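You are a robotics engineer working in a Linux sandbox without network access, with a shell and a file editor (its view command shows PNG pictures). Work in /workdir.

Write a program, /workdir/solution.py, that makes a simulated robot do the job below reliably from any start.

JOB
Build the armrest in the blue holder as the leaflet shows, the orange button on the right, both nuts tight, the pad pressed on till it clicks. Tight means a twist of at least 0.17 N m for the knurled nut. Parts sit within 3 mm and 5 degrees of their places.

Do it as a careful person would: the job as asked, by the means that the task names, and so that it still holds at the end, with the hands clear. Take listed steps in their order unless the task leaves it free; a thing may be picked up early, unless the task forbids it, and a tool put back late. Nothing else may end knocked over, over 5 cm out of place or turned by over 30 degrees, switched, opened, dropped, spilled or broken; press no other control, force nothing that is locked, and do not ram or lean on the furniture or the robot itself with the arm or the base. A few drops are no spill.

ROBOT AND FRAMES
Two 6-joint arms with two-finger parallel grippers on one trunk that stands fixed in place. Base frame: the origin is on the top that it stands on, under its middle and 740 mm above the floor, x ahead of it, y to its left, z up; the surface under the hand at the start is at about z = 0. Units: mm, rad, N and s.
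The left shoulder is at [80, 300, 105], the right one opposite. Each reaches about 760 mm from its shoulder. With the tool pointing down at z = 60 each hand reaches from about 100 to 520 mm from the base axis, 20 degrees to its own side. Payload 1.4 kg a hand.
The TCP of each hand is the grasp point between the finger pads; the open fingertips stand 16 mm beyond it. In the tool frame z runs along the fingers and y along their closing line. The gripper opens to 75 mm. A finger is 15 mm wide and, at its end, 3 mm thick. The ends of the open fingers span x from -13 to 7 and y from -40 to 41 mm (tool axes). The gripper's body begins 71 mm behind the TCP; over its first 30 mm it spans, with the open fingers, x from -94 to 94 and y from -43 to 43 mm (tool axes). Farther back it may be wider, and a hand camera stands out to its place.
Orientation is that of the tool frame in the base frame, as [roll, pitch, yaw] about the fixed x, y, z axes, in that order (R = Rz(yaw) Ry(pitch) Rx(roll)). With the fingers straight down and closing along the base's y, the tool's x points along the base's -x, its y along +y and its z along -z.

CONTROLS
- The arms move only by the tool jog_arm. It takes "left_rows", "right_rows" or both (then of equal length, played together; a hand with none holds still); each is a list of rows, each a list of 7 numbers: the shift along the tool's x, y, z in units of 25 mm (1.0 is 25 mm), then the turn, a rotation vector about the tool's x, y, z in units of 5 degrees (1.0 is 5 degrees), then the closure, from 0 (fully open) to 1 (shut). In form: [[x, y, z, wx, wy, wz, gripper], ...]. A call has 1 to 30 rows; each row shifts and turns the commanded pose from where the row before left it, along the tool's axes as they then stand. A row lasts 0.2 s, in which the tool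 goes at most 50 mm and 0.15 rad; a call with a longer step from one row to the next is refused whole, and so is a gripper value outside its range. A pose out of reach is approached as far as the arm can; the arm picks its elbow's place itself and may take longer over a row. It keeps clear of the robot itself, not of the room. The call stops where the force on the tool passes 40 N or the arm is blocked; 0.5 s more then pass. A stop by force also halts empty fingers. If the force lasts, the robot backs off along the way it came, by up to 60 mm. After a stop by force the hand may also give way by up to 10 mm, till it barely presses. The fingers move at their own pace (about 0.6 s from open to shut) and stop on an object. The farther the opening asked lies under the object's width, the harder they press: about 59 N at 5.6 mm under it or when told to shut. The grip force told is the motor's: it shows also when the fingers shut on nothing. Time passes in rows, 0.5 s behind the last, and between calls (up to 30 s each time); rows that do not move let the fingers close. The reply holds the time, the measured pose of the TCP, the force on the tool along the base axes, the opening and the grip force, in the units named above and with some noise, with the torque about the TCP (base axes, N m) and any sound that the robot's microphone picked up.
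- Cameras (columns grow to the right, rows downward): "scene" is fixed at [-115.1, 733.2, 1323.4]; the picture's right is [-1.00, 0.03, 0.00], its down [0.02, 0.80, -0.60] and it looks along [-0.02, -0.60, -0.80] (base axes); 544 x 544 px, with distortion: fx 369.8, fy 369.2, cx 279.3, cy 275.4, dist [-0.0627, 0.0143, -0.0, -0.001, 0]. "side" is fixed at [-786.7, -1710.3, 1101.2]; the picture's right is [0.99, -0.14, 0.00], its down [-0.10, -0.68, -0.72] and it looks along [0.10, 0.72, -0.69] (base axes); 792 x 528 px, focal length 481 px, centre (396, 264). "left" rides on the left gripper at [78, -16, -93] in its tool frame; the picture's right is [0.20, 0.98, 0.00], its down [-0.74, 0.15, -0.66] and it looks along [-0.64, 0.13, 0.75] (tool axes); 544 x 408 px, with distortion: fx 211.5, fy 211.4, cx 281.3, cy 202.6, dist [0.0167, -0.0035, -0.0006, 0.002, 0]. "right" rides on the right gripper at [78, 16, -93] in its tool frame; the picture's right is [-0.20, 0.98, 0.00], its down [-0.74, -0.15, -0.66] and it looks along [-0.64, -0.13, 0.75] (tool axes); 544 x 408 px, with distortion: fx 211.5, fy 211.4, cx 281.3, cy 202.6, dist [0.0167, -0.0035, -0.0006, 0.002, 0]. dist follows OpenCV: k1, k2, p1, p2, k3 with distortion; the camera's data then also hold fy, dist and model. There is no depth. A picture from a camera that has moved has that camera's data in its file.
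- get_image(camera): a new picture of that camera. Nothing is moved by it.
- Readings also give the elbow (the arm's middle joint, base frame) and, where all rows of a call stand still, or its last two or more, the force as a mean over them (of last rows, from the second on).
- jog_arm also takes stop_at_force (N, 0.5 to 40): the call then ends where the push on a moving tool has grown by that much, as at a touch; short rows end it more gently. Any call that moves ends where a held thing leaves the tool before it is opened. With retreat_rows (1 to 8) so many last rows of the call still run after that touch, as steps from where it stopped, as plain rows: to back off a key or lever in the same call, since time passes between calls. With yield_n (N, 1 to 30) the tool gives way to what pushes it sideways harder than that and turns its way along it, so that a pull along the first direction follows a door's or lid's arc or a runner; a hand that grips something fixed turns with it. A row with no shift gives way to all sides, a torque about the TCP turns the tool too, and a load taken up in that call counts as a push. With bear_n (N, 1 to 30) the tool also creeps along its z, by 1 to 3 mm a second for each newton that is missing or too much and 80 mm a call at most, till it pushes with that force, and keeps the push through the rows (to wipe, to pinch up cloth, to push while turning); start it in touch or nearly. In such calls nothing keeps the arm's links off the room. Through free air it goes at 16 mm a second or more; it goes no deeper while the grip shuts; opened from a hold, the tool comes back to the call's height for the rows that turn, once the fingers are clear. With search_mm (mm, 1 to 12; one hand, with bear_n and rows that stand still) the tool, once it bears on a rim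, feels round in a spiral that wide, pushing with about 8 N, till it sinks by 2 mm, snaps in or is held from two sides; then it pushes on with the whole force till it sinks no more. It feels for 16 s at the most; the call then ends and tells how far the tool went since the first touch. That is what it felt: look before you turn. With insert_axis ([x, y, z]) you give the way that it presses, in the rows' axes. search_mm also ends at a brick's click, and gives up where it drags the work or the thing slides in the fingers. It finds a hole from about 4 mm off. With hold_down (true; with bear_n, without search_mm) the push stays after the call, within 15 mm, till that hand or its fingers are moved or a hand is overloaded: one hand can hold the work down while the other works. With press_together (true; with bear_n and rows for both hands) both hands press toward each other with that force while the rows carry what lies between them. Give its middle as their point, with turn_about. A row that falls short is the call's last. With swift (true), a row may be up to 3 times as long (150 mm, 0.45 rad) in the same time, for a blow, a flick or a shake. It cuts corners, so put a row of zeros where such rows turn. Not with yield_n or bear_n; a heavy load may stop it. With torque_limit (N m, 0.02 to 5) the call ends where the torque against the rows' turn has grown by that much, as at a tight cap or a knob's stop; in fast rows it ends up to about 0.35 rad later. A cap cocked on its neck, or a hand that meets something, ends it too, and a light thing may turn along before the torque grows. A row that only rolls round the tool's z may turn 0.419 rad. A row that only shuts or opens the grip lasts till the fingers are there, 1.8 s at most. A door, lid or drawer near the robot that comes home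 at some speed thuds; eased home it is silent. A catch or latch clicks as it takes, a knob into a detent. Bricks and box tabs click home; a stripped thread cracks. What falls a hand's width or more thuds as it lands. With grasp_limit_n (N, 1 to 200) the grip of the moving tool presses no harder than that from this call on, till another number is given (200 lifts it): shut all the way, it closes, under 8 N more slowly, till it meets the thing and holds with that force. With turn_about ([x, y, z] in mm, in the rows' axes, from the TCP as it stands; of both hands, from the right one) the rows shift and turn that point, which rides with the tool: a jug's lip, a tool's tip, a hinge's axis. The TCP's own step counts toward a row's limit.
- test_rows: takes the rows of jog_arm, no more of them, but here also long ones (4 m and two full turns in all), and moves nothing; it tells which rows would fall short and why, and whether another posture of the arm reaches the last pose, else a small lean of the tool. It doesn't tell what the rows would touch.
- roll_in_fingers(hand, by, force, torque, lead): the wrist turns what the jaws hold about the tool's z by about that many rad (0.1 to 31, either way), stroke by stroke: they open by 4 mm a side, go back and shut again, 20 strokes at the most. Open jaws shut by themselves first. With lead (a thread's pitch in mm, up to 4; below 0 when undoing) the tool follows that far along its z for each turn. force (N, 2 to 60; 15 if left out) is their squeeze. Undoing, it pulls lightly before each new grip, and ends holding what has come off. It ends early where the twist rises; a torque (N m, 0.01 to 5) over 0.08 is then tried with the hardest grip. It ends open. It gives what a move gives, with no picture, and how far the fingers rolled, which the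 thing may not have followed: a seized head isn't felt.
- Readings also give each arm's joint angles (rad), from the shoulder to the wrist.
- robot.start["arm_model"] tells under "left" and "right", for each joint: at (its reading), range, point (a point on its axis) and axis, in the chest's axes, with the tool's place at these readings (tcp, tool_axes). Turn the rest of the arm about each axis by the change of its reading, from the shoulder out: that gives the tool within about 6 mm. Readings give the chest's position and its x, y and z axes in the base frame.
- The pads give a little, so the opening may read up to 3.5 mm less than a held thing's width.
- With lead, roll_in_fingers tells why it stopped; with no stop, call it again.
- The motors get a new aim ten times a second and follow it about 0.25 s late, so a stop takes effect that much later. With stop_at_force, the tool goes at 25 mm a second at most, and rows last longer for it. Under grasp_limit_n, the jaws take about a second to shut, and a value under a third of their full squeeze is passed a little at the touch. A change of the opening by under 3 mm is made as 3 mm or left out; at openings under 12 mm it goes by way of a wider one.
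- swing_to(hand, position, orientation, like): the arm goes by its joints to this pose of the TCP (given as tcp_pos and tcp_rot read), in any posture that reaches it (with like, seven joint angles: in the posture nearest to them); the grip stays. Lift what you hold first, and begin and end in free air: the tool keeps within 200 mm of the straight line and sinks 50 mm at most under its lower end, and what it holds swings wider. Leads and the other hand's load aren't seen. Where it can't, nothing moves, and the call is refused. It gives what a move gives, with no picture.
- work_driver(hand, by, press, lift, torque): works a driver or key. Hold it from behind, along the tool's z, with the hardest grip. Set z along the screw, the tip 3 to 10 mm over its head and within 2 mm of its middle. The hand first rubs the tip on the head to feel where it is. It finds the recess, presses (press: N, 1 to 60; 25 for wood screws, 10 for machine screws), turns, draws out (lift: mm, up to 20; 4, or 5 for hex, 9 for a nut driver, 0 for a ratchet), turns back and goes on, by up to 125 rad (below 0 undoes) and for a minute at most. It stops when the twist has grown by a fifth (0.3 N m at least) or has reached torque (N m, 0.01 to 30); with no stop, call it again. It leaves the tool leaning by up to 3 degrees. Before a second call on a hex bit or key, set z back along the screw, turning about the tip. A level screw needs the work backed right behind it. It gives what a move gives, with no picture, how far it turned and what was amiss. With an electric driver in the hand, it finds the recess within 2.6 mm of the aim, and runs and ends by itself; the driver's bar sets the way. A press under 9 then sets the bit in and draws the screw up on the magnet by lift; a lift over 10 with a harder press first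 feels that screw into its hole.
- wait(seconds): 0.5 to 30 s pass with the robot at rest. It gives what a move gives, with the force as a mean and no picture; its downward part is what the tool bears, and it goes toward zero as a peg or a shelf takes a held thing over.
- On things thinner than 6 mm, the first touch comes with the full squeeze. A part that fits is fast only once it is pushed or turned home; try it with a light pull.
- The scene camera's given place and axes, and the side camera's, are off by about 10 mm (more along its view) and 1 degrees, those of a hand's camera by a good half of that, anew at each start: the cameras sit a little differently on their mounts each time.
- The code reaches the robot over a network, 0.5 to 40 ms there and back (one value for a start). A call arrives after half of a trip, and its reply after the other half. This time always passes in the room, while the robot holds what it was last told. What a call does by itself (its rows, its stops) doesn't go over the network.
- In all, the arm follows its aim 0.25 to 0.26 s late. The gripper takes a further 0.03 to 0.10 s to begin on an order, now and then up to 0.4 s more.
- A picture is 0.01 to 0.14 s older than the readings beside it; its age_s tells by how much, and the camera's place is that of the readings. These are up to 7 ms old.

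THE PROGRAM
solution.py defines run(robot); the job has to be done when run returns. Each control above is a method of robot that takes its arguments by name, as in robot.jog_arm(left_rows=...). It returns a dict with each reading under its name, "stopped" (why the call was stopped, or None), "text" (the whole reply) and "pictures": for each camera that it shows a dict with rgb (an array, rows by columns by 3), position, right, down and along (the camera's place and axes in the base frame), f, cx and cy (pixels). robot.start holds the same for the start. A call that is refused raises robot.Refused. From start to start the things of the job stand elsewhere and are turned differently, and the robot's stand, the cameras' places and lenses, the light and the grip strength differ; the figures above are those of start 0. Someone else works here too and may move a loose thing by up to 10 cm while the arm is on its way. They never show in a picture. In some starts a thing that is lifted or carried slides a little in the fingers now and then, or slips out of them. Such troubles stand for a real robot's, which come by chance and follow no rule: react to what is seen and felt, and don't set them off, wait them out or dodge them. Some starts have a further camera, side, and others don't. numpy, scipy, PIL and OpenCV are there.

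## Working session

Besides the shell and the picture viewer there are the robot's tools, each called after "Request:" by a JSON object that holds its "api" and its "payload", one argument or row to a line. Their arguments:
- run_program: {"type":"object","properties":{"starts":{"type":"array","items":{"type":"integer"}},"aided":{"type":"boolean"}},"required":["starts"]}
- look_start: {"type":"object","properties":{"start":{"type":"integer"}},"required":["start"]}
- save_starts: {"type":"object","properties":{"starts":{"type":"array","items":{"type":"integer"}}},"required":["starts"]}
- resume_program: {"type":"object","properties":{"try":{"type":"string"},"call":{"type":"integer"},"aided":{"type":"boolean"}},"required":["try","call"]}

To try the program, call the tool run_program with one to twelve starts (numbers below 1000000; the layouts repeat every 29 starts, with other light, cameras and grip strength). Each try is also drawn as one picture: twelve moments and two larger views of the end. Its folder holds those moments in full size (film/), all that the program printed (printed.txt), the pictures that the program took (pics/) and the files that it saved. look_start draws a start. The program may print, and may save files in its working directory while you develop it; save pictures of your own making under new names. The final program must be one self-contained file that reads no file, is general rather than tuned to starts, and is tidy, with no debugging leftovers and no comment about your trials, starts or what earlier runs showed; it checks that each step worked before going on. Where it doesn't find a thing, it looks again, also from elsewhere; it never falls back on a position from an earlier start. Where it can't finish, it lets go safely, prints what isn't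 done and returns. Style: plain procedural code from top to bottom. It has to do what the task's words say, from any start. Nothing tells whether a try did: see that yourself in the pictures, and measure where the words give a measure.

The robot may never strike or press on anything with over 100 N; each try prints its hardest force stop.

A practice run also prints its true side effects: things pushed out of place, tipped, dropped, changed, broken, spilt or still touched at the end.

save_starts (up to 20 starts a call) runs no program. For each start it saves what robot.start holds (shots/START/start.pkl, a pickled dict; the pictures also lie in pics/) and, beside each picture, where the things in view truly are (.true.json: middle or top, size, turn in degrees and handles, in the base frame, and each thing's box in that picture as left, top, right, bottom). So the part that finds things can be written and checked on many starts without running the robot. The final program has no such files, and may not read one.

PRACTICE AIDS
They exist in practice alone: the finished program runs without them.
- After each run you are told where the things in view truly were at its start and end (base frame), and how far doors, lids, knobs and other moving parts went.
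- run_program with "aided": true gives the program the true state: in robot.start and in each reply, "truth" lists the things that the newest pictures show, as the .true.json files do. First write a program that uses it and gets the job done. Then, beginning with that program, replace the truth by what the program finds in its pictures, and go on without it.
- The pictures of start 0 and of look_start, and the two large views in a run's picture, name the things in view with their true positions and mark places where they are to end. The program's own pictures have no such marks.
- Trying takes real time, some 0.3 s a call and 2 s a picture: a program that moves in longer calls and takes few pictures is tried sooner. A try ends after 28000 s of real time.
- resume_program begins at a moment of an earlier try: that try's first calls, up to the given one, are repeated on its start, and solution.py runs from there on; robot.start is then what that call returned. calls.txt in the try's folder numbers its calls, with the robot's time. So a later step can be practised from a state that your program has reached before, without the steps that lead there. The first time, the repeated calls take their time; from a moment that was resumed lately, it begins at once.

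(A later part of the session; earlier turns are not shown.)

```bash
cd /workdir; cat src/a_geo.py src/b_shapes.py src/c_parts.py
```

```text
"""Builds the armrest in the blue holder, step by step as the leaflet shows.

The hand cameras calibrate the arms and find the parts by matching edge models.
Every part is then picked up, measured in the fingers and guided onto its seat.
Units are mm, rad, N and s; poses are 4 x 4 matrices in the base frame.
"""
import itertools
from types import SimpleNamespace

import cv2
import numpy as np
from scipy.sparse.csgraph import dijkstra
from scipy.spatial import ConvexHull
from scipy.spatial.transform import Rotation

DEG = np.pi / 180
UP = np.array([0., 0., 1.])
HANDS = ("left", "right")
OTHER = {"left": "right", "right": "left"}

state = SimpleNamespace(robot=None, reading=None, arms={}, things={}, missing={}, fitted=[], stopovers={}, clicks=0,
                        rng=np.random.default_rng(0))


class Trouble(Exception):
    """A step did not go as planned."""


# ---------------------------------------------------------------- geometry

def turn(axis, angle):
    """Rotation matrices about the x (0), y (1) or z (2) axis."""
    angle = np.asarray(angle, float)
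    i, j = (axis + 1) % 3, (axis + 2) % 3
    R = np.zeros(angle.shape + (3, 3))
    R[..., axis, axis] = 1
    R[..., i, i] = R[..., j, j] = np.cos(angle)
    R[..., j, i] = np.sin(angle)
    R[..., i, j] = -R[..., j, i]
    return R


def frame(p=(0, 0, 0), R=np.eye(3)):
    p = np.asarray(p, float)
    T = np.zeros(np.broadcast_shapes(p.shape[:-1], R.shape[:-2]) + (4, 4))
    T[..., :3, :3], T[..., :3, 3], T[..., 3, 3] = R, p, 1
    return T


def inverse(T):
    R = np.swapaxes(T[..., :3, :3], -1, -2)
    return frame(-(R @ T[..., :3, 3:])[..., 0], R)


def carry(T, points):
    return np.asarray(points, float) @ np.swapaxes(T[..., :3, :3], -1, -2) + (
        T[..., None, :3, 3] if T.ndim > 2 else T[:3, 3])


def shifted(T, by):
    return frame(T[..., :3, 3] + by, T[..., :3, :3])


def nudged(T, d):
    """T shifted by d[:3] and turned by d[3:] about its own origin, both along the base axes."""
    return frame(T[:3, 3] + d[:3], Rotation.from_rotvec(d[3:]).as_matrix() @ T[:3, :3])


def gap(A, B):
    """The nudge that takes pose A to pose B."""
    return np.r_[B[:3, 3] - A[:3, 3], Rotation.from_matrix(B[:3, :3] @ A[:3, :3].T).as_rotvec()]


def unit(v):
    return v / np.maximum(np.linalg.norm(v, axis=-1, keepdims=True), 1e-9)


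def norm(v):
    return np.linalg.norm(v, axis=-1)


def heading(T):
    return np.arctan2(T[1, 0], T[0, 0])


def pointing(yaw, lean, roll=0.):
    """Tool axes: fingers down, leaned towards the direction yaw, then rolled about themselves."""
    return turn(2, yaw) @ turn(1, np.pi - np.asarray(lean)) @ turn(2, roll)


# ---------------------------------------------------------------- arm kinematics

MIRROR = {"left": -1, "right": 1}
FOOT = {"left": np.array([60., 300., 105.]), "right": np.array([60., -300., 105.])}
UPPER_ARM, FOREARM, WRIST, TOOL = 264., np.array([-60., 0., 245.]), 74., np.array([44., 0., 166.35])
LOWEST = np.array([-2.4, -1.3, .35, -1.5, .3, -2.0])
HIGHEST = np.array([2.4, 2.0, 2.85, 1.5, 2.84, 2.0])
LINK_MASS = (0., 1.47, .98, .47, .4, .7)

# What the readings leave out: joint offsets, sag under load, gear slack, and the seats of the camera and the arm.
OFFSET, SAG, SLACK, MOUNT, SEAT = (slice(i, i + 6) for i in range(0, 30, 6))
USUAL_ERRORS = np.r_[np.zeros(6), 0, .0009, .0005, .0085, .017, 0, -.0025, -.0008, -.0004, -.001, -.0014, -.0012, np.zeros(12)]
ERROR_SPREAD = np.r_[np.full(6, .04), 1e-5, .001, .002, .004, .005, 1e-5, np.full(6, .0006),
                     7, 5, 7, .007, .007, .007, 8, 5, 5, .015, .015, 1e-5]


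def foot_of(hand, as_read):
    """Where the arm is mounted, as the robot's readings take it or as the cameras have found it."""
    return frame(FOOT[hand]) if as_read else nudged(frame(FOOT[hand]), state.arms[hand].errors[SEAT])


def linkage(hand, q, as_read=False):
    """A point on each joint's axis, the axes and the tool pose, for one or many sets of joint angles."""
    s, q, foot = MIRROR[hand], np.asarray(q, float), foot_of(hand, as_read)
    R = foot[:3, :3] @ turn(2, s * q[..., 0])
    swing_axis, pitch_axis, shoulder = s * R[..., 2], R[..., 1], foot[:3, 3] + 20 * R[..., 0]
    R = R @ turn(1, q[..., 1])
    elbow = shoulder + UPPER_ARM * R[..., 2]
    R = R @ turn(1, q[..., 2])
    wrist = elbow + R @ FOREARM
    R = R @ turn(1, q[..., 3])
    centre, swivel_axis = wrist + WRIST * R[..., 2], s * R[..., 0]
    R = R @ turn(0, s * (q[..., 4] - np.pi / 2)) @ turn(2, s * q[..., 5])
    points = np.stack([foot[:3, 3] + 0 * shoulder, shoulder, elbow, wrist, centre, centre], -2)
    axes = np.stack([swing_axis, pitch_axis, pitch_axis, pitch_axis, swivel_axis, s * R[..., 2]], -2)
    return points, axes, frame(centre + R @ TOOL, R)


def solve_joints(hand, T, as_read=False):
    """Joint angles for one or many tool poses; NaN where the arm is too short."""
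    T = inverse(foot_of(hand, as_read)) @ T
    s, R = MIRROR[hand], T[..., :3, :3]
    w = T[..., :3, 3] - R @ TOOL
    swing = np.arctan2(w[..., 1], w[..., 0])
    M = turn(2, -swing) @ R
    pitch = (np.arctan2(M[..., 0, 2], M[..., 2, 2]) + 1) % (2 * np.pi) - 1
    r, z = norm(w[..., :2]) - 20 - WRIST * np.sin(pitch), w[..., 2] - WRIST * np.cos(pitch)
    length = norm(FOREARM)
    cosine = (r * r + z * z - UPPER_ARM ** 2 - length ** 2) / (2 * UPPER_ARM * length)
    bend = np.arccos(np.where(abs(cosine) <= 1, cosine, np.nan))
    shoulder = np.arctan2(r, z) - np.arctan2(length * np.sin(bend), UPPER_ARM + length * np.cos(bend))
    elbow = bend - np.arctan2(FOREARM[0], FOREARM[2])
    return np.stack([s * swing, shoulder, elbow, pitch - shoulder - elbow,
                     np.pi / 2 - s * np.arcsin(np.clip(M[..., 1, 2], -1, 1)),
                     s * np.arctan2(M[..., 1, 0], M[..., 1, 1])], -1)


def jacobian(hand, q, point):
    """How a point on the tool shifts and turns with each joint (6 x 6)."""
    points, axes, _ = linkage(hand, q)
    return np.c_[np.cross(axes, point - points), axes].T


def load_torque(hand, q, burden):
    """The torque (N m) on each joint from a burden: a mass (kg) times its place [x, y, z, 1] in the tool frame."""
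    points, axes, T = linkage(hand, q)
    return (np.cross((T @ burden)[..., None, :3] - burden[3] * points, -9.81e-3 * UP) * axes).sum(-1)


def own_weight(hand, q, burden):
    """The torque (N m) that the weight of the arm and of its burden puts on each joint."""
    points, axes, T = linkage(hand, q)
    middles = (points + np.roll(points, -1, -2)) / 2
    middles[..., 5, :] = points[..., 5, :] + 80 * T[..., :3, 2]
    mass = np.array(LINK_MASS)[:, None]
    beyond = np.flip(np.cumsum(np.flip(mass * middles, -2), -2), -2) - np.cumsum(mass[::-1], 0)[::-1] * points
    return (np.cross(beyond, -9.81e-3 * UP) * axes).sum(-1) + load_torque(hand, q, burden)


# ---------------------------------------------------------------- shapes

def block(x, y, z):
    """Corners of a box; a single number stands for a width that is centred on zero."""
    spans = [(-s / 2, s / 2) if np.isscalar(s) else s for s in (x, y, z)]
    return np.array(list(itertools.product(*spans)), float)


def circle(x, y, z, diameter, sides=20):
    a = np.arange(sides) * 2 * np.pi / sides
    return np.c_[x + diameter / 2 * np.cos(a), y + diameter / 2 * np.sin(a), z + 0 * a]


def peg(x, y, *levels):
    """Corners of an upright round piece, given as (height, diameter) levels."""
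    return np.vstack([circle(x, y, z, diameter) for z, diameter in levels])


def oblong(x, y, z):
    return block(x, y, (z, z))[[0, 4, 6, 2]]


def rounded(x, y, z, radius):
    """Corners of a box from height zero to z whose edges are all rounded."""
    a, b = (angles.ravel() for angles in np.meshgrid(*[np.arange(4) * np.pi / 6] * 2))
    bulge = np.unique(np.c_[np.cos(a) * np.cos(b), np.cos(a) * np.sin(b), np.sin(a)].round(6), axis=0)
    return np.vstack([corner + np.sign(corner) * (bulge - 1) * radius for corner in block(x, y, z)]) + UP * z / 2


def tube(x, y, z, radius):
    """Corners of a box from height zero to z whose upright edges are rounded."""
    corners = rounded(x, y, z, radius)
    return np.c_[corners[:, :2], np.where(corners[:, 2] > z / 2, z, 0)][abs(abs(corners[:, 2] - z / 2) - z / 2 + radius) < .01]


def bevelled(x, y, z, bevel):
    """Corners of a box whose top edges are cut off."""
    return np.vstack([block(x, y, (z[0], z[1] - bevel)), oblong(np.add(x, (bevel, -bevel)), np.add(y, (bevel, -bevel)), z[1])])


def facets(corners):
    """The planes of a convex piece and its edges, each with the normals of the faces on both sides."""
    hull = ConvexHull(corners)
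    edges = []
    for i, (triangle, neighbours) in enumerate(zip(hull.simplices, hull.neighbors)):
        for k, j in enumerate(neighbours):
            if i < j and hull.equations[i, :3] @ hull.equations[j, :3] < .999:
                edges.append((*corners[np.delete(triangle, k)], hull.equations[i, :3], hull.equations[j, :3]))
    return np.unique(hull.equations.round(4), axis=0), edges


def depth(pieces, points):
    """How far the points lie outside the nearest convex piece (below zero: inside)."""
    return np.min([(points @ planes[:, :3].T + planes[:, 3]).max(-1) for planes in pieces], 0)


def shape(*pieces, rims=(), spacing=5., edges_above=-np.inf, tilts=(), leans=(), centre=None, coiled=False, shiny=False, deck=0., **traits):
    """A solid of convex pieces, with points along its edges and along the rims of its holes."""
    solids, edges = zip(*map(facets, pieces))
    edges = sum(edges, [])
    for rim, side in rims:
        edges += [(a, b, side, side) for a, b in zip(rim, np.roll(rim, 1, 0))]
    rows = []
    for a, b, n1, n2 in edges:
        count = max(1, round(norm(b - a) / spacing))
        rows += [(a + (b - a) * (i + .5) / count, unit(b - a), n1, n2, np.full(3, norm(b - a) / count))
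                 for i in range(count)]
    at, along, n1, n2, length = np.array(rows).transpose(1, 0, 2)
    on_rim = (n1 == n2).all(1)
    angles = (np.arange(8)[:, None, None] + .5) * np.pi / 4
    buried = (depth(solids, at + .4 * (np.cos(angles) * n1 + np.sin(angles) * np.cross(along, n1))) < 0).sum(0)
    sharp = on_rim | ((n1 * n2).sum(1) < .82)
    keep = (on_rim | np.where(sharp, (buried != 4) & (buried < 8), buried <= 4)) & (at[:, 2] > edges_above)
    corners = np.vstack(pieces)
    middle = (corners.min(0) + corners.max(0)) / 2
    outline = np.vstack([corners, at[keep]])
    outline = outline[np.unique((outline / 12).round(), axis=0, return_index=True)[1]]
    rests = [turn(axis, angle * DEG) for axis, angle in [(0, 0), *tilts, *leans]]
    rests = [frame(-np.r_[(R @ middle)[:2], (corners @ R[2]).min()], R) for R in rests]
    return SimpleNamespace(pieces=solids, rests=rests[:1 + len(tilts)], leans=rests[1 + len(tilts):], centre=middle if centre is None else np.array(centre, float),
                            corners=corners, middle=middle, reach=norm(corners - middle).max(), outline=outline,
                           at=at[keep], along=along[keep], n1=n1[keep], n2=n2[keep], sharp=sharp[keep] & (not coiled), coiled=coiled, shiny=shiny, deck=deck,
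                           length=length[keep, 0], on_rim=on_rim[keep], **traits)


# ---------------------------------------------------------------- the things on the table

def site(point, axis, width, bite, dislike=0.):
    """A place to grip: the fingers close along that axis, and the point lies bite mm beyond the TCP."""
    return SimpleNamespace(point=np.array(point, float), axis=axis, width=width, bite=bite, dislike=dislike)


STUD_X, BUTTON_X, HEAD_TOP, STUD_TOP = 75., 47., 101., 135.
ROUND = 24
SHAPES = {
    "holder": shape(block((-26.5, 134), 95, (0, 11.7)), bevelled((-20, -4), (-41, 41), (11.7, 42), 2),
                    *[bevelled((-4, 30), y, (11.7, 42), 2) for y in ((25.7, 41), (-41, -25.7))],
                    *[peg(x, 0, (11.7, 7.8), (23.3, 7.8), (26, 4.4)) for x in (60, 100)],
                    *[block((43, 66.5), y, (0, 7.8)) for y in ((47.5, 70), (-70, -47.5))],
                    *[peg(55.5, y, (7.8, 10), (10, 10)) for y in (59, -59)], spins=1, deck=11.7),
    "bracket": shape(block((3, 120), 50, (0, 6)), block(6, 50, (0, 48)),
                     np.vstack([block(6, 40, (48, 163)), oblong(2.5, 36.5, 165)]),
                     rims=[(circle(x, 0, 6, 9.5), UP) for x in (60, 100)], spins=1, mass=.55, shiny=True, centre=(28, 0, 44), tilts=[(0, 90), (0, -90), (1, -90)],
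                     sites=[site((0, 0, z), 0, 6, 2) for z in (75, 110, 145)] + [site((0, 0, z), 1, 40, 6) for z in (75, 110, 145)]
                     + [site((x, 0, 3), 2, 6, 2) for x in (40, 80)] + [site((0, 0, 30), 1, 50, 6), site((35, 0, 4), 1, 50, 12, 5)]),
    "sleeve": shape(rounded(54, 24, 40, 2), spacing=4, spins=2, mass=.04, tilts=[(0, 90), (1, 90)],
                    rims=[(oblong(40.7, 6.6, z), side * UP) for z, side in ((40, 1), (0, -1))],
                    sites=[site((x, 0, 22), 1, 24, 5) for x in (-10, 0, 10)] + [site((0, 0, 22), 0, 54, 8, .3)]),
    "column": shape(tube(56.1, 26.1, 95, 1.8), block(176, 40, (95, HEAD_TOP)),
                    *[peg(x, 0, (HEAD_TOP, 13.8), (121, 13.8)) for x in (STUD_X, -STUD_X)],
                    *[peg(x, 0, (121, 5.5), (133.7, 5.5), (STUD_TOP, 4)) for x in (STUD_X, -STUD_X)],
                    rims=[(circle(BUTTON_X, 0, z, 21.3), side * UP) for z, side in ((HEAD_TOP, 1), (95, -1))],
                    spins=1, mass=.15, centre=(0, 0, 65), tilts=[(0, 85.7), (0, -85.7)],
                    sites=[site((x, 0, 98), 1, 40, 3, .3) for x in (0, -25, 25, -55, 55)] + [site((0, 0, z), axis, width, bite)
                           for z in (45, 65) for axis, width, bite in ((1, 26, 4), (0, 56, 7))]),
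    "button": shape(peg(0, 0, (0, 14), (2.8, 20), (22, 20)), peg(0, 0, (22, 28), (30, 28)),
                    peg(0, 0, (30, 6), (35.3, 6), (37.2, 3.8)), spacing=3, spins=ROUND, mass=.015,
                    tilts=[(0, 78.5), (0, 162)],
                    sites=[site((0, 0, 27), 1, 28, 11)]),
    "spring": shape(peg(0, 0, (0, 10.8), (11.5, 10.8)), spacing=1.5, spins=ROUND, mass=.002, coiled=True, tilts=[(0, 90)],
                    sites=[site((0, 0, 8.5), 1, 10.8, 12.5), site((0, 0, 5.75), 2, 11.5, 14, 4), site((0, 0, 5.75), 2, 11.5, 17, 8)]),
    "cover": shape(block(183, 47, (0, 26)), rims=[(circle(x, 0, 26, 7.6), UP) for x in (STUD_X, -STUD_X)],
                   spins=2, mass=.06, tilts=[(0, 90)], sites=[site((x, 0, 15), 1, 47, 6) for x in (0, -30, 30, -60, 60)]),
    "nut": shape(peg(0, 0, (.1, 22.5), (10.9, 22.5)), spacing=3, spins=ROUND, mass=.02, tilts=[(0, 90)], leans=[(0, 36)],
                 rims=[(circle(0, 0, z, 6.5), side * UP) for z, side in ((11, 1), (0, -1))],
                 sites=[site((0, 0, 7.5), 1, 21.8, 11.5), site((0, 0, 9), 1, 21.8, 12.5, 4)]),
    "pad": shape(rounded(215, 58, 31, 4.7), spins=2, mass=.1, tilts=[(0, 90)], sites=[site((x, 0, 17), 1, 58, 6) for x in (0, -35, 35, -70, 70)]),
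    "stand": shape(block(120, 70, (0, 11.7)), block(38.5, 5, (11.7, 31)), spins=2, deck=11.7),
    "board": shape(block(210, 50, (0, 8)), spins=2, deck=8.),
    "leaflet": shape(np.vstack([block((-96, 96), 420, (0, 4)), oblong((57, 61), 420, 258)]), spacing=10, spins=1),
    "wall": shape(block((0, 50), 3000, (0, 900)), spacing=500),
}
KINDS = {name: name.split()[-1] for name in ("leaflet", "holder", "pad", "column", "cover", "button", "sleeve", "board", "stand",
                                             "bracket", "first nut", "second nut", "spring")}

# Brightness, redness and yellowness against the table's, as logarithms, and how much each of them varies.
COLOURS = {
    "table": ((-.05, 0, 0), (.2, .017, .03)),
    "holder": ((-.52, -.29, -.44), (.35, .06, .08)),
    "bracket": ((.16, -.095, -.175), (.45, .028, .048)),
    "sleeve": ((.1, -.072, -.108), (.4, .027, .045)),
    "column": ((-.97, -.085, -.175), (.3, .045, .075)),
    "button": ((-.35, .32, .47), (.45, .09, .17)),
    "spring": ((0, -.08, -.15), (.35, .03, .055)),
    "cover": ((-.05, -.124, -.245), (.28, .02, .035)),
    "nut": ((-.42, .1, .56), (.4, .05, .18)),
    "pad": ((-.84, -.11, -.22), (.28, .03, .045)),
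    "stand": ((-.05, .052, .14), (.24, .02, .042)),
    "board": ((.1, .035, .106), (.2, .018, .042)),
}
```

```bash
cd /workdir; cat src/d_arm.py src/g_plan.py
```

```text
# ---------------------------------------------------------------- the robot's own body

FULL_OPENING = 75.
FINGER_LEVELS = ((15.6, (-6.7, 5), (0, 2.9)), (-11.6, (-30.4, 5.4), (.9, 7.4)), (-38, (-54.6, 5.5), (2.6, 18.3)),
                 (-54, (-92, 6), (3, 26)))
FINGER = [np.vstack([oblong(x, y, z) for z, x, y in pair]) for pair in zip(FINGER_LEVELS, FINGER_LEVELS[1:])]
FINGERS = {side: shape(*[piece * (1, side, 1) for piece in FINGER], spacing=3, edges_above=-34) for side in (1, -1)}
FINGER_BALLS = np.array([(x, thick / 2, z, thick / 2) for z, back, thick in (
    (14.2, -8, 3), (9, -12.5, 4), (2, -18.5, 5.2), (-7, -26.5, 6.8), (-18, -36, 10), (-30, -47, 15), (-43, -68, 21))
    for x in np.linspace(back + thick / 2, 5.4 - thick / 2, 3 + (z < 0))])
BODY_BALLS = np.array([(x, y, -72, 18) for x in (-80, -57, -33, -10) for y in (-32, -11, 11, 32)]
                      + [(-44, 0, z, 38) for z in (-110, -140, -170)]
                      + [(x, 0, -122 + x / 6, 14) for x in (0, 22, 44, 66)], float)
# Spheres round the links: the joint before, the distances along the link and towards its back, and the radius.
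UPPER_ARM_RADIUS = 50.
LINK_BALLS = np.array([(3, 37, 0, 40), (3, 74, 0, 38), (3, 74, 42, 36), (3, 74, 68, 38), (3, 35, 38, 32)]
                      + [(2, 252 - 40 * i, 9.8 * i, 40) for i in range(6)] + [(2, 20, 35, 46)]
                      + [(1, 44 * i, 0, UPPER_ARM_RADIUS) for i in range(1, 7)])
SURE_RADIUS, LOW_THINGS = 230., 16.
BEARINGS = turn(2, np.arange(-60, 61, 10) * DEG)[..., 0].T
PARKED = np.array([-.9, -.65, 1.3, 1.25, 1.57, 0.])
FIXTURES = [np.array([[*FOOT[hand][:2], z, 62] for z in (0, 50, 100)]) for hand in HANDS] + [
    np.array([[0, 0, z, 60 if z == 0 else 32] for z in range(0, 900, 40)], float)]
FOOT_PLATES, BARRED_TO_HANDS = (
    [SimpleNamespace(shape=shape(box), pose=frame(FOOT[hand] * (1, 1, 0)), hand=None) for hand in HANDS]
    for box in (block(84, 210, (0, 22)), block(84, 222, (0, 66))))


def hand_balls(hand, opening):
    """Spheres (x, y, z, radius in tool axes) that stand for the gripper and its camera."""
    finger = FINGER_BALLS + (0, opening / 2, 0, 0)
    return np.vstack([finger, finger * (1, -1, 1, 1), BODY_BALLS, (86, 18 * MIRROR[hand], -104, 22)])


def arm_balls(hand, q, opening):
    """Centres and radii of the spheres that stand for a whole arm, for one or many sets of joint angles."""
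    points, axes, T = linkage(hand, q)
    balls = hand_balls(hand, opening)
    starts = points[..., LINK_BALLS[:, 0].astype(int), :]
    along = unit(points[..., LINK_BALLS[:, 0].astype(int) + 1, :] - starts)
    links = starts + LINK_BALLS[:, 1:2] * along + LINK_BALLS[:, 2:3] * np.cross(along, axes[..., 1:2, :])
    return np.concatenate([carry(T, balls[:, :3]), links], -2), np.r_[balls[:, 3], LINK_BALLS[:, 3]]


def room_to(things, centres, radii, table=0.):
    """The distance of each sphere from the nearest of the things and from a table at that height."""
    room = centres[..., 2] - radii - table
    radii = np.broadcast_to(radii, room.shape)
    for thing in things:
        local = carry(inverse(thing.pose), centres)
        near = norm(local - thing.shape.middle) < thing.shape.reach + radii + 40
        if near.any():
            room[near] = np.minimum(room[near], depth(thing.shape.pieces, local[near]) - radii[near])
    return room


def room_between(centres, radii, balls):
    """The least distance between each set of spheres and some fixed spheres."""
    squares = (centres ** 2).sum(-1)[..., None] - 2 * centres @ balls[:, :3].T + (balls[:, :3] ** 2).sum(-1)
    return (np.sqrt(np.maximum(squares, 0)) - balls[:, 3] - radii[:, None]).min((-1, -2))


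def standing(*but):
    """The things that have been found and that no hand holds."""
    return [thing for thing in state.things.values() if thing.hand is None and not any(thing is b for b in but)]


def robot_room(hand, q, centres, radii, other_q=None):
    """The distance of an arm's spheres from the mast, the arms' feet and the other arm."""
    arm, other = state.arms[hand], state.arms[OTHER[hand]]
    balls = np.column_stack(arm_balls(other.hand, other.q if other_q is None else other_q, other.opening))
    grip = slice(-len(LINK_BALLS))
    as_read = carry(linkage(hand, q - arm.errors[OFFSET], as_read=True)[2] @ inverse(linkage(hand, q)[2]), centres[..., grip, :])
    return np.min([room_between(centres, radii, FIXTURES[2]),
                   room_between(centres, radii + 25, FIXTURES[HANDS.index(other.hand)]),
                   room_between(centres[..., :-13, :], radii[:-13] + 10, FIXTURES[HANDS.index(hand)]),
                   room_between(centres[..., 1::3, :], radii[1::3] + 25, balls[1::3]),
                   room_to(BARRED_TO_HANDS, as_read, radii[grip], -np.inf).min(-1)], 0)


def room_to_unseen(hand, centres, radii):
    """The distance of an arm's spheres from wherever the things that have not been found might stand."""
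    height = max([SHAPES[KINDS[name]].corners[:, 2].max() for name in state.missing if name != "leaflet"], default=0)
    room = (centres[..., 2] - radii - height)[..., radii < UPPER_ARM_RADIUS].min(-1)
    if "leaflet" in state.missing:
        room = np.minimum(room, (state.sure_room - centres @ BEARINGS - radii[:, None]).min((-1, -2)))
    return room


def travel_room(hand, q):
    """The free room round the arm, and round what it holds, at each set of joint angles."""
    arm = state.arms[hand]
    centres, radii = arm_balls(hand, q, arm.opening)
    others = standing()
    room = np.min([room_to(others, centres, radii, LOW_THINGS).min(-1), robot_room(hand, q, centres, radii),
                   room_to_unseen(hand, centres, radii)], 0)
    if arm.load:
        outline = carry(linkage(hand, q)[2] @ arm.load.pose, arm.load.shape.outline)
        other = state.arms[OTHER[hand]]
        balls = np.vstack(FIXTURES + [np.column_stack(arm_balls(other.hand, other.q, other.opening))[1::2]])
        room = np.min([room, room_to(others, outline, 0.).min(-1),
                       room_between(outline, np.full(outline.shape[-2], 5.), balls)], 0)
    return room


# ---------------------------------------------------------------- calibration model

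GEAR_PLAY = np.array([.0028, .001, .0012, .0012, .0016, .0012])


def true_angles(hand, motors, way, burden):
    """Where the links are when the motors read so and last went that way."""
    errors = state.arms[hand].errors
    return motors + errors[OFFSET] + errors[SAG] * own_weight(hand, motors, burden) + errors[SLACK] * way


def motor_angles(hand, q, way=0.):
    motors = q - state.arms[hand].errors[OFFSET]
    return motors + q - true_angles(hand, motors, way, state.arms[hand].burden)


def joint_margin(hand, q):
    """How far the motors stay from their limits (below zero: out of reach)."""
    motors = q - state.arms[hand].errors[OFFSET]
    return np.nan_to_num(np.minimum(motors - LOWEST, HIGHEST - motors).min(-1), nan=-1)


def note(reading):
    """Takes over a reply's readings."""
    state.reading = reading
    for hand, arm in state.arms.items():
        read = frame(reading[hand + "_tcp_pos"], Rotation.from_euler("xyz", reading[hand + "_tcp_rot"]).as_matrix())
        motors = solve_joints(hand, read, as_read=True)
        arm.way = np.clip(arm.way + (motors - arm.motors) / GEAR_PLAY, -1, 1)
        arm.motors, arm.read, arm.opening = motors, read, reading[hand + "_width"]
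        arm.q = true_angles(hand, motors, arm.way, arm.burden)
        arm.pose = linkage(hand, arm.q)[2]
    return reading


def connect(robot):
    state.robot, state.things, state.missing, state.fitted = robot, {}, dict.fromkeys(KINDS), []
    for hand in HANDS:
        state.arms[hand] = SimpleNamespace(hand=hand, errors=USUAL_ERRORS.copy(), motors=np.zeros(6), way=np.zeros(6),
                                           closure=0., load=None, grip=0., burden=np.zeros(4), stance=None, visited=[PARKED], stops=[],
                                           lag=USUAL_LAG.copy(), lag_doubt=np.diag(LAG_SPREAD ** 2))
    note(robot.start)
    for arm in state.arms.values():
        arm.command, arm.way = arm.read, np.zeros(6)
        picture = robot.start["pictures"][arm.hand]
        arm.mount, arm.size = inverse(arm.read) @ camera_place(picture), picture["rgb"].shape
        arm.lens = np.array([[picture["f"], 0, picture["cx"]], [0, picture.get("fy", picture["f"]), picture["cy"]], [0, 0, 1]])
        arm.dist = np.array(picture.get("dist", np.zeros(5)), float)
    balls = np.vstack([np.column_stack(arm_balls(hand, state.arms[hand].q, FULL_OPENING)) for hand in HANDS]
                      + [np.r_[FOOT[hand], SURE_RADIUS] for hand in HANDS])
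    state.sure_room = (balls[:, :3] @ BEARINGS + balls[:, 3:]).max(0)  # no wall can be nearer than what the arms take up


# ---------------------------------------------------------------- moving

# A soft joint rests away from its command by its friction, a bias and its give under the hand's weight and the load.
STIFFNESS = np.array([80., 80., 80., 10., 10., 10.])
LANDING_SPREAD = np.array([.0025, .004, .004, .0025, .0022, .0025])
USUAL_LAG = np.r_[.008, .012, .016, .016, .014, .012, np.zeros(6), .17, 1]
LAG_SPREAD = np.r_[np.full(6, .004), np.full(6, .004), .08, .4]
HAND_WEIGHT = np.array([0., 0., -40., 1.])


def lag_terms(hand, motors, ways):
    """What each of the arm's lag figures adds to the command, for the motors to get there going those ways."""
    sags = [-load_torque(hand, motors, burden) / STIFFNESS for burden in (HAND_WEIGHT, state.arms[hand].burden)]
    return np.concatenate([np.eye(6) * ways[..., None], np.eye(6) + 0 * ways[..., None], np.stack(sags, -1)], -1)


def learn_lag(hand, command, ways, moved):
    """Updates the lag figures from where the joints that were to move have come to rest."""
    arm, used = state.arms[hand], ways != 0
    terms = lag_terms(hand, arm.motors, ways)[used]
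    seen = (command - arm.motors + .003 * ways * (moved * ways < .001))[used]
    fading = .04 * (np.arange(len(arm.lag)) < 12)
    lag = arm.lag + fading * (USUAL_LAG - arm.lag)
    doubt = arm.lag_doubt + np.diag(fading * LAG_SPREAD ** 2)
    spread = terms @ doubt @ terms.T + np.diag((1.3 * LANDING_SPREAD[used]) ** 2)
    gain, most = doubt @ terms.T @ np.linalg.inv(spread), 2.5 * np.sqrt(np.diag(spread))
    arm.lag, arm.lag_doubt = lag + gain @ (seen - terms @ lag).clip(-most, most), doubt - gain @ terms @ doubt


def spaced(hand, start, waypoints, pace):
    """Motor angles, one set for each row, along straight lines in joint space through the waypoints."""
    path = []
    for last, goal in zip([start, *waypoints], waypoints):
        poses = linkage(hand, np.linspace(last, goal, 9), as_read=True)[2]
        steps = np.array([gap(a, b) for a, b in zip(poses, poses[1:])])
        count = int(8 * max(norm(steps[:, :3]).max() / 48, norm(steps[:, 3:]).max() / .145) / pace) + 1
        path += list(np.linspace(last, goal, count + 1)[1:])


def rows_for(hand, commands):
    """Rows that lead the commanded pose through the motor angles."""
    arm, rows = state.arms[hand], []
    path = spaced(hand, solve_joints(hand, arm.command, as_read=True), commands, 1.)
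    for T in linkage(hand, path, as_read=True)[2]:
        step = inverse(arm.command) @ T
        shift, spin = step[:3, 3].round(1), Rotation.from_matrix(step[:3, :3]).as_rotvec().round(4)
        arm.command = arm.command @ frame(shift, Rotation.from_rotvec(spin).as_matrix())
        rows.append([*shift / 25, *spin / (5 * DEG), arm.closure])
    return rows


def command_anew(hand):
    """Sets the commanded pose afresh, to hold the arm where it is, after rows that were not carried out."""
    arm = state.arms[hand]
    motors = (arm.motors + lag_terms(hand, arm.motors, np.zeros(6)) @ arm.lag).clip(LOWEST, HIGHEST)
    for T in (linkage(hand, motors, as_read=True)[2], arm.read):
        arm.command = T
        try:
            return note(state.robot.swing_to(hand=hand, position=list(T[:3, 3]), like=list(np.insert(motors, 2, 0)),
                                             orientation=list(Rotation.from_matrix(T[:3, :3]).as_euler("xyz"))))
        except state.robot.Refused:
            continue
    return None


def play(hand, rows, **options):
    """Sends the rows; returns why they were cut short, if they were."""
    for first in range(0, len(rows), 30):
        reply = note(state.robot.jog_arm(**{hand + "_rows": rows[first:first + 30]}, **options))
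        state.clicks += "snap" in reply["text"].partition("heard:")[2]
        if reply["stopped"] or "out of reach" in reply["text"]:
            state.arms[hand].stops.append(state.arms[hand].pose)
            command_anew(hand)
            return reply["stopped"] or "out of reach"
    return None


def still(hand, count):
    return [[0.] * 6 + [state.arms[hand].closure]] * count


def drive(hand, path, free=True, forces=np.zeros(3), at=np.zeros(3), **options):
    """Leads the motors along a path, each command ahead by the joint's lag; in free air that lag is learnt.

    With forces, one for each pose on the path, the arm also pushes that way at that point.
    """
    arm = state.arms[hand]
    trail = np.vstack([arm.motors, path])
    ways = np.sign(np.diff(trail, axis=0).round(4))
    pushing = forces @ jacobian(hand, arm.q, at)[:3] / 1000 / STIFFNESS
    commands = path + pushing + lag_terms(hand, path, ways) @ arm.lag
    taking_up_friction = commands[0] - path[0] + arm.motors
    commands = np.vstack([taking_up_friction, commands]).clip(LOWEST - .03, HIGHEST + .03)
    stopped = play(hand, rows_for(hand, commands) + still(hand, 1), **options)
    if free and not stopped:
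        learn_lag(hand, commands[-1], ways[-1] * (ways[-1] == ways[-2:][0]), (arm.motors - trail[-3:][0]))
    return stopped


def leg_is_free(hand, a, b, wanted):
    """Whether the straight line in joint space keeps the wanted room, or at least what its ends have."""
    count = int(abs(b - a).max() / .03) + 3
    room = travel_room(hand, np.linspace(a, b, count))
    away = np.linspace(0, abs(b - a).max(), count) * 40
    return (room >= np.minimum(wanted, np.minimum(room[0] - 1 + away, room[-1] - 1 + away[::-1]))).all()


def route(hand, goal, wanted=22.):
    """Waypoints in joint space from the arm's place to the goal, clear of everything that is known."""
    start = state.arms[hand].q
    if leg_is_free(hand, start, goal, wanted):
        return [goal]
    ends = linkage(hand, np.array([start, goal]))[2]
    raised = [solve_joints(hand, shifted(T, UP * rise - back * T[:3, 2])) for T in ends
              for rise, back in ((40, 0), (90, 0), (160, 0), (0, 50), (50, 50), (120, 50))]
    near = np.repeat([start, goal], 20, 0) + state.rng.normal(size=(40, 6)) * (.12, .15, .15, .2, .25, .3) - (0, .1, .1, 0, 0, 0)
    tilted = [q - (0, back, 0, up, 0, 0) for q in (start, goal) for back, up in ((.15, 0), (.35, .1), (.6, .2))]
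    spread = state.rng.normal(size=(160, 6)) * (.4, .35, .35, .35, .35, .5) - (0, .35, .1, .1, 0, 0)
    between = start + (goal - start) * state.rng.random((160, 1)) + spread * np.linspace(.3, 1.5, 160)[:, None]
    nodes = np.vstack([state.arms[hand].visited[-12:], raised, tilted, near, between])
    nodes = nodes[joint_margin(hand, nodes) > .02]
    nodes = np.vstack([start, goal, nodes[travel_room(hand, nodes) > wanted][:100]])
    lengths = norm((nodes[:, None] - nodes) * (1.5, 1.5, 1.2, .8, .8, .5)) + .1
    checked = set()
    for _ in range(400):
        costs, before = dijkstra(lengths, indices=0, return_predecessors=True)
        if not np.isfinite(costs[1]):
            break
        path = [1]
        while path[0]:
            path.insert(0, before[path[0]])
        for i, j in zip(path, path[1:]):
            if (i, j) not in checked and not leg_is_free(hand, nodes[i], nodes[j], wanted):
                lengths[i, j] = lengths[j, i] = np.inf
                break
            checked.add((i, j))
        else:
            return list(nodes[path[1:]])
    if wanted > 10:
        return route(hand, goal, wanted / 2)
    raise Trouble(f"no free way for the {hand} arm")


def travel(hand, q):
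    """Moves the arm through free air to these joint angles."""
    arm = state.arms[hand]
    waypoints = route(hand, q)
    arm.visited += waypoints
    if drive(hand, spaced(hand, arm.motors, list(motor_angles(hand, np.array(waypoints))), .55 if arm.load else .85)):
        raise Trouble(f"the {hand} arm was stopped on its way")


# ---------------------------------------------------------------- choosing grips

BACK_OFF, RISKY = 42., 30.
SWING_LOAD = 2.  # kg mm about the closing line that count as one unit of cost, since they make a part swing in the fingers


def opening_for(width):
    return min(width + 18, FULL_OPENING)


def backed(T, by=BACK_OFF):
    """The tool drawn back along its fingers."""
    return shifted(T, -by * T[..., :3, 2])


def spun(shape, pose):
    """All poses in which the shape looks the same, along a new last batch axis."""
    return pose[..., None, :, :] @ frame(R=turn(2, np.arange(shape.spins) * 2 * np.pi / shape.spins))


def ease(room, radii):
    """The room round spheres as a share of what they should have: little for a fingertip, more for the bulk."""
    return (room / np.minimum(1 + .6 * radii, 12)).min(-1)


def grips(shape):
    """The ways to grip a shape that stay clear of it, as a table of hand, width, dislike and tool pose in the shape's frame."""
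    found, closing = [], (turn(2, -np.pi / 2), np.eye(3), turn(0, np.pi / 2))
    for hand, place in itertools.product(HANDS, shape.sites):
        flips = (0, np.pi) if shape.spins == 1 or place.axis == 2 else (0,)
        leans = np.arange(72 // (shape.spins if place.axis == 2 else 1)) * 5 * DEG
        R = np.concatenate([closing[place.axis] @ turn(2, flip) @ turn(1, leans) for flip in flips])
        holds, balls = frame(place.point - R @ (-1, 0, place.bite), R), hand_balls(hand, opening_for(place.width))
        centres = carry(np.array([holds, backed(holds, BACK_OFF / 2), backed(holds)]), balls[:, :3])
        clear = ease(depth(shape.pieces, centres) - balls[:, 3], balls[:, 3]).min(0)
        found += [(hand, place.width, place.dislike + 1 / min(room, 1), hold) for room, hold in zip(clear, holds) if room > .5]
    return np.array(found, [("hand", "U5"), ("width", float), ("dislike", float), ("hold", float, (4, 4))])


def along_path(tools, path):
    """The tool poses drawn back and raised by each pair of distances on the path, along a new first axis."""
    return np.array([shifted(backed(tools, back), UP * rise) for back, rise in path])


def awkwardness(hand, tools, path, opening, things):
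    """A cost for the path at each tool pose: over RISKY if it is barely within reach or clear, infinite if it is not.

    Poses like those at which the hand has been stopped cost more.
    """
    flat = tools.reshape(-1, 4, 4)
    cost = np.full(len(flat), np.inf)
    able = np.flatnonzero(carry(flat, np.array([(86., 0, -104), (-80, 0, -72)]))[..., 2].min(1) > 18)
    able = able[joint_margin(hand, solve_joints(hand, flat[able])) > 0]
    for batch in np.array_split(able, len(able) // 300 + 1):
        q = solve_joints(hand, along_path(flat[batch], path))
        margin = joint_margin(hand, q).min(0)
        batch, q, margin = batch[margin > .03], q[:, margin > .03], margin[margin > .03]
        centres, radii = arm_balls(hand, q, opening)
        room = ease(room_to(things, centres, radii), radii).min(0)
        clear = room > .2
        room = np.minimum(room[clear], robot_room(hand, q[:, clear], centres[:, clear], radii, PARKED).min(0) / 20)
        risk = RISKY * (room < .45) + RISKY * (margin[clear] < .06)
        cost[batch[clear]] = np.where(room > .2, 1 / room.clip(.1, 1.5) + .15 / margin[clear].clip(None, .35) + risk, np.inf)
    marks = np.array([(0., 0, 0), (0, 0, -80), (0, 60, 0)])
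    for stop in state.arms[hand].stops:
        cost[able] += 6 * np.exp(-(norm(carry(flat[able], marks) - carry(stop, marks)).max(-1) / 80) ** 2)
    return cost.reshape(tools.shape[:-2])


def hold_costs(shape, choices, poses, things, rise=40.):
    """The cost of each grip for a shape at these poses and their likes, if it comes from or goes up by rise."""
    path, likes = ((0, 0), (BACK_OFF / 2, 0), (BACK_OFF, 0), (0, rise / 2), (0, rise)), spun(shape, poses)
    levers = np.cross(choices["hold"][:, :3, 1], shape.centre - carry(choices["hold"], (0, 0, 5))[:, 0])
    costs = abs(likes[..., 2, :3] @ levers.T) * shape.mass / SWING_LOAD
    for hand, width in np.unique(choices[["hand", "width"]]):
        same = (choices["hand"] == hand) & (choices["width"] == width)
        costs[..., same] += awkwardness(hand, likes[..., None, :, :] @ choices["hold"][same], path, opening_for(width), things)
    return costs


def free_spots(thing, count, kinds):
    """Random poses for the thing on free parts of the table, in the ways to rest that have these numbers."""
    rests, kinds = np.array(thing.shape.rests), state.rng.choice(kinds, 12 * count)
    places = state.rng.uniform((130, -470, 0), (540, 470, 0), (12 * count, 3))
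    poses = frame(places, turn(2, state.rng.uniform(0, 2 * np.pi, 12 * count))) @ rests[kinds]
    outlines = carry(poses, thing.shape.outline[::3])
    room = np.minimum(room_to(standing(thing) + FOOT_PLATES, outlines, 0., -np.inf),
                      room_to([state.things["holder"]], outlines, 14., -np.inf))
    return poses[(room.min(-1) > 25) & (norm(outlines[..., :2]).min(-1) > 100)][:count]


def stopovers(thing, choices, ends, things, count):
    """Free spots at which a grip that suits one end of the move (given by its costs there) suits the spot, too."""
    like_now = rest_like(thing.shape, thing.pose)
    spots, chosen = free_spots(thing, count * 6, [0, like_now, *range(len(thing.shape.rests) if like_now else 1)]), []
    for costs in ends:
        able = np.flatnonzero(costs < costs.min() + RISKY / 2)
        few = choices[state.rng.permutation(able)[:max(3, 24 // thing.shape.spins)]]
        chosen += list(np.argsort(hold_costs(thing.shape, few, spots, things).min((1, 2)))[:count // 2])
    return list(spots[np.unique(chosen)])


def plan_move(thing, goal, rise, later):
    """The first move of the easiest way to the goal, which may lead over places where the thing is gripped anew.

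    If the things as they will stand later are given, the thing is only to be set aside until then.
    """
    shape, choices, now = thing.shape, grips(thing.shape), standing(thing)
    always = now + [other for other in later if not any(other is present for present in now)]
    taking = hold_costs(shape, choices, thing.pose, now)
    poses, costs = [thing.pose, goal], [taking.min(0), hold_costs(shape, choices, goal, later or now, rise).min(0)]
    if not np.isfinite(np.min(costs, 1)).all():
        raise Trouble(f"no hand can take the {thing.name} to its seat")
    for count, enough in ((0, 8), (30, 14), (50, 24), (80, 45), (120, np.inf)):
        if count:
            spots = stopovers(thing, choices, costs[:2], always, count // (4 if shape.spins == ROUND else 1))
            spots += state.stopovers.pop(thing.name, [])
            for first in range(0, len(spots), 10):
                costs += list(hold_costs(shape, choices, np.array(spots[first:first + 10]), always).min(1))
            poses += spots
        table = np.array(costs)
        moves = np.array([(row + table + choices["dislike"]).min(1) for row in table])
        moves[1, 0] += np.inf if later else 0
        lengths, onward = dijkstra(moves, indices=1, return_predecessors=True)
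        if lengths[0] < enough:
            break
    else:
        raise Trouble(f"no grip on the {thing.name} leads to its seat")
    best = (table[0] + table[onward[0]] + choices["dislike"]).argmin()
    state.stopovers[thing.name] = [poses[onward[onward[0]]]] if onward[onward[0]] > 1 else []
    hand, width, _, hold = choices[best]
    return SimpleNamespace(hand=str(hand), width=width, hold=spun(shape, np.eye(4))[taking[:, best].argmin()] @ hold,
                           goal=poses[onward[0]] if onward[0] > 1 else None, cost=lengths[0])
```

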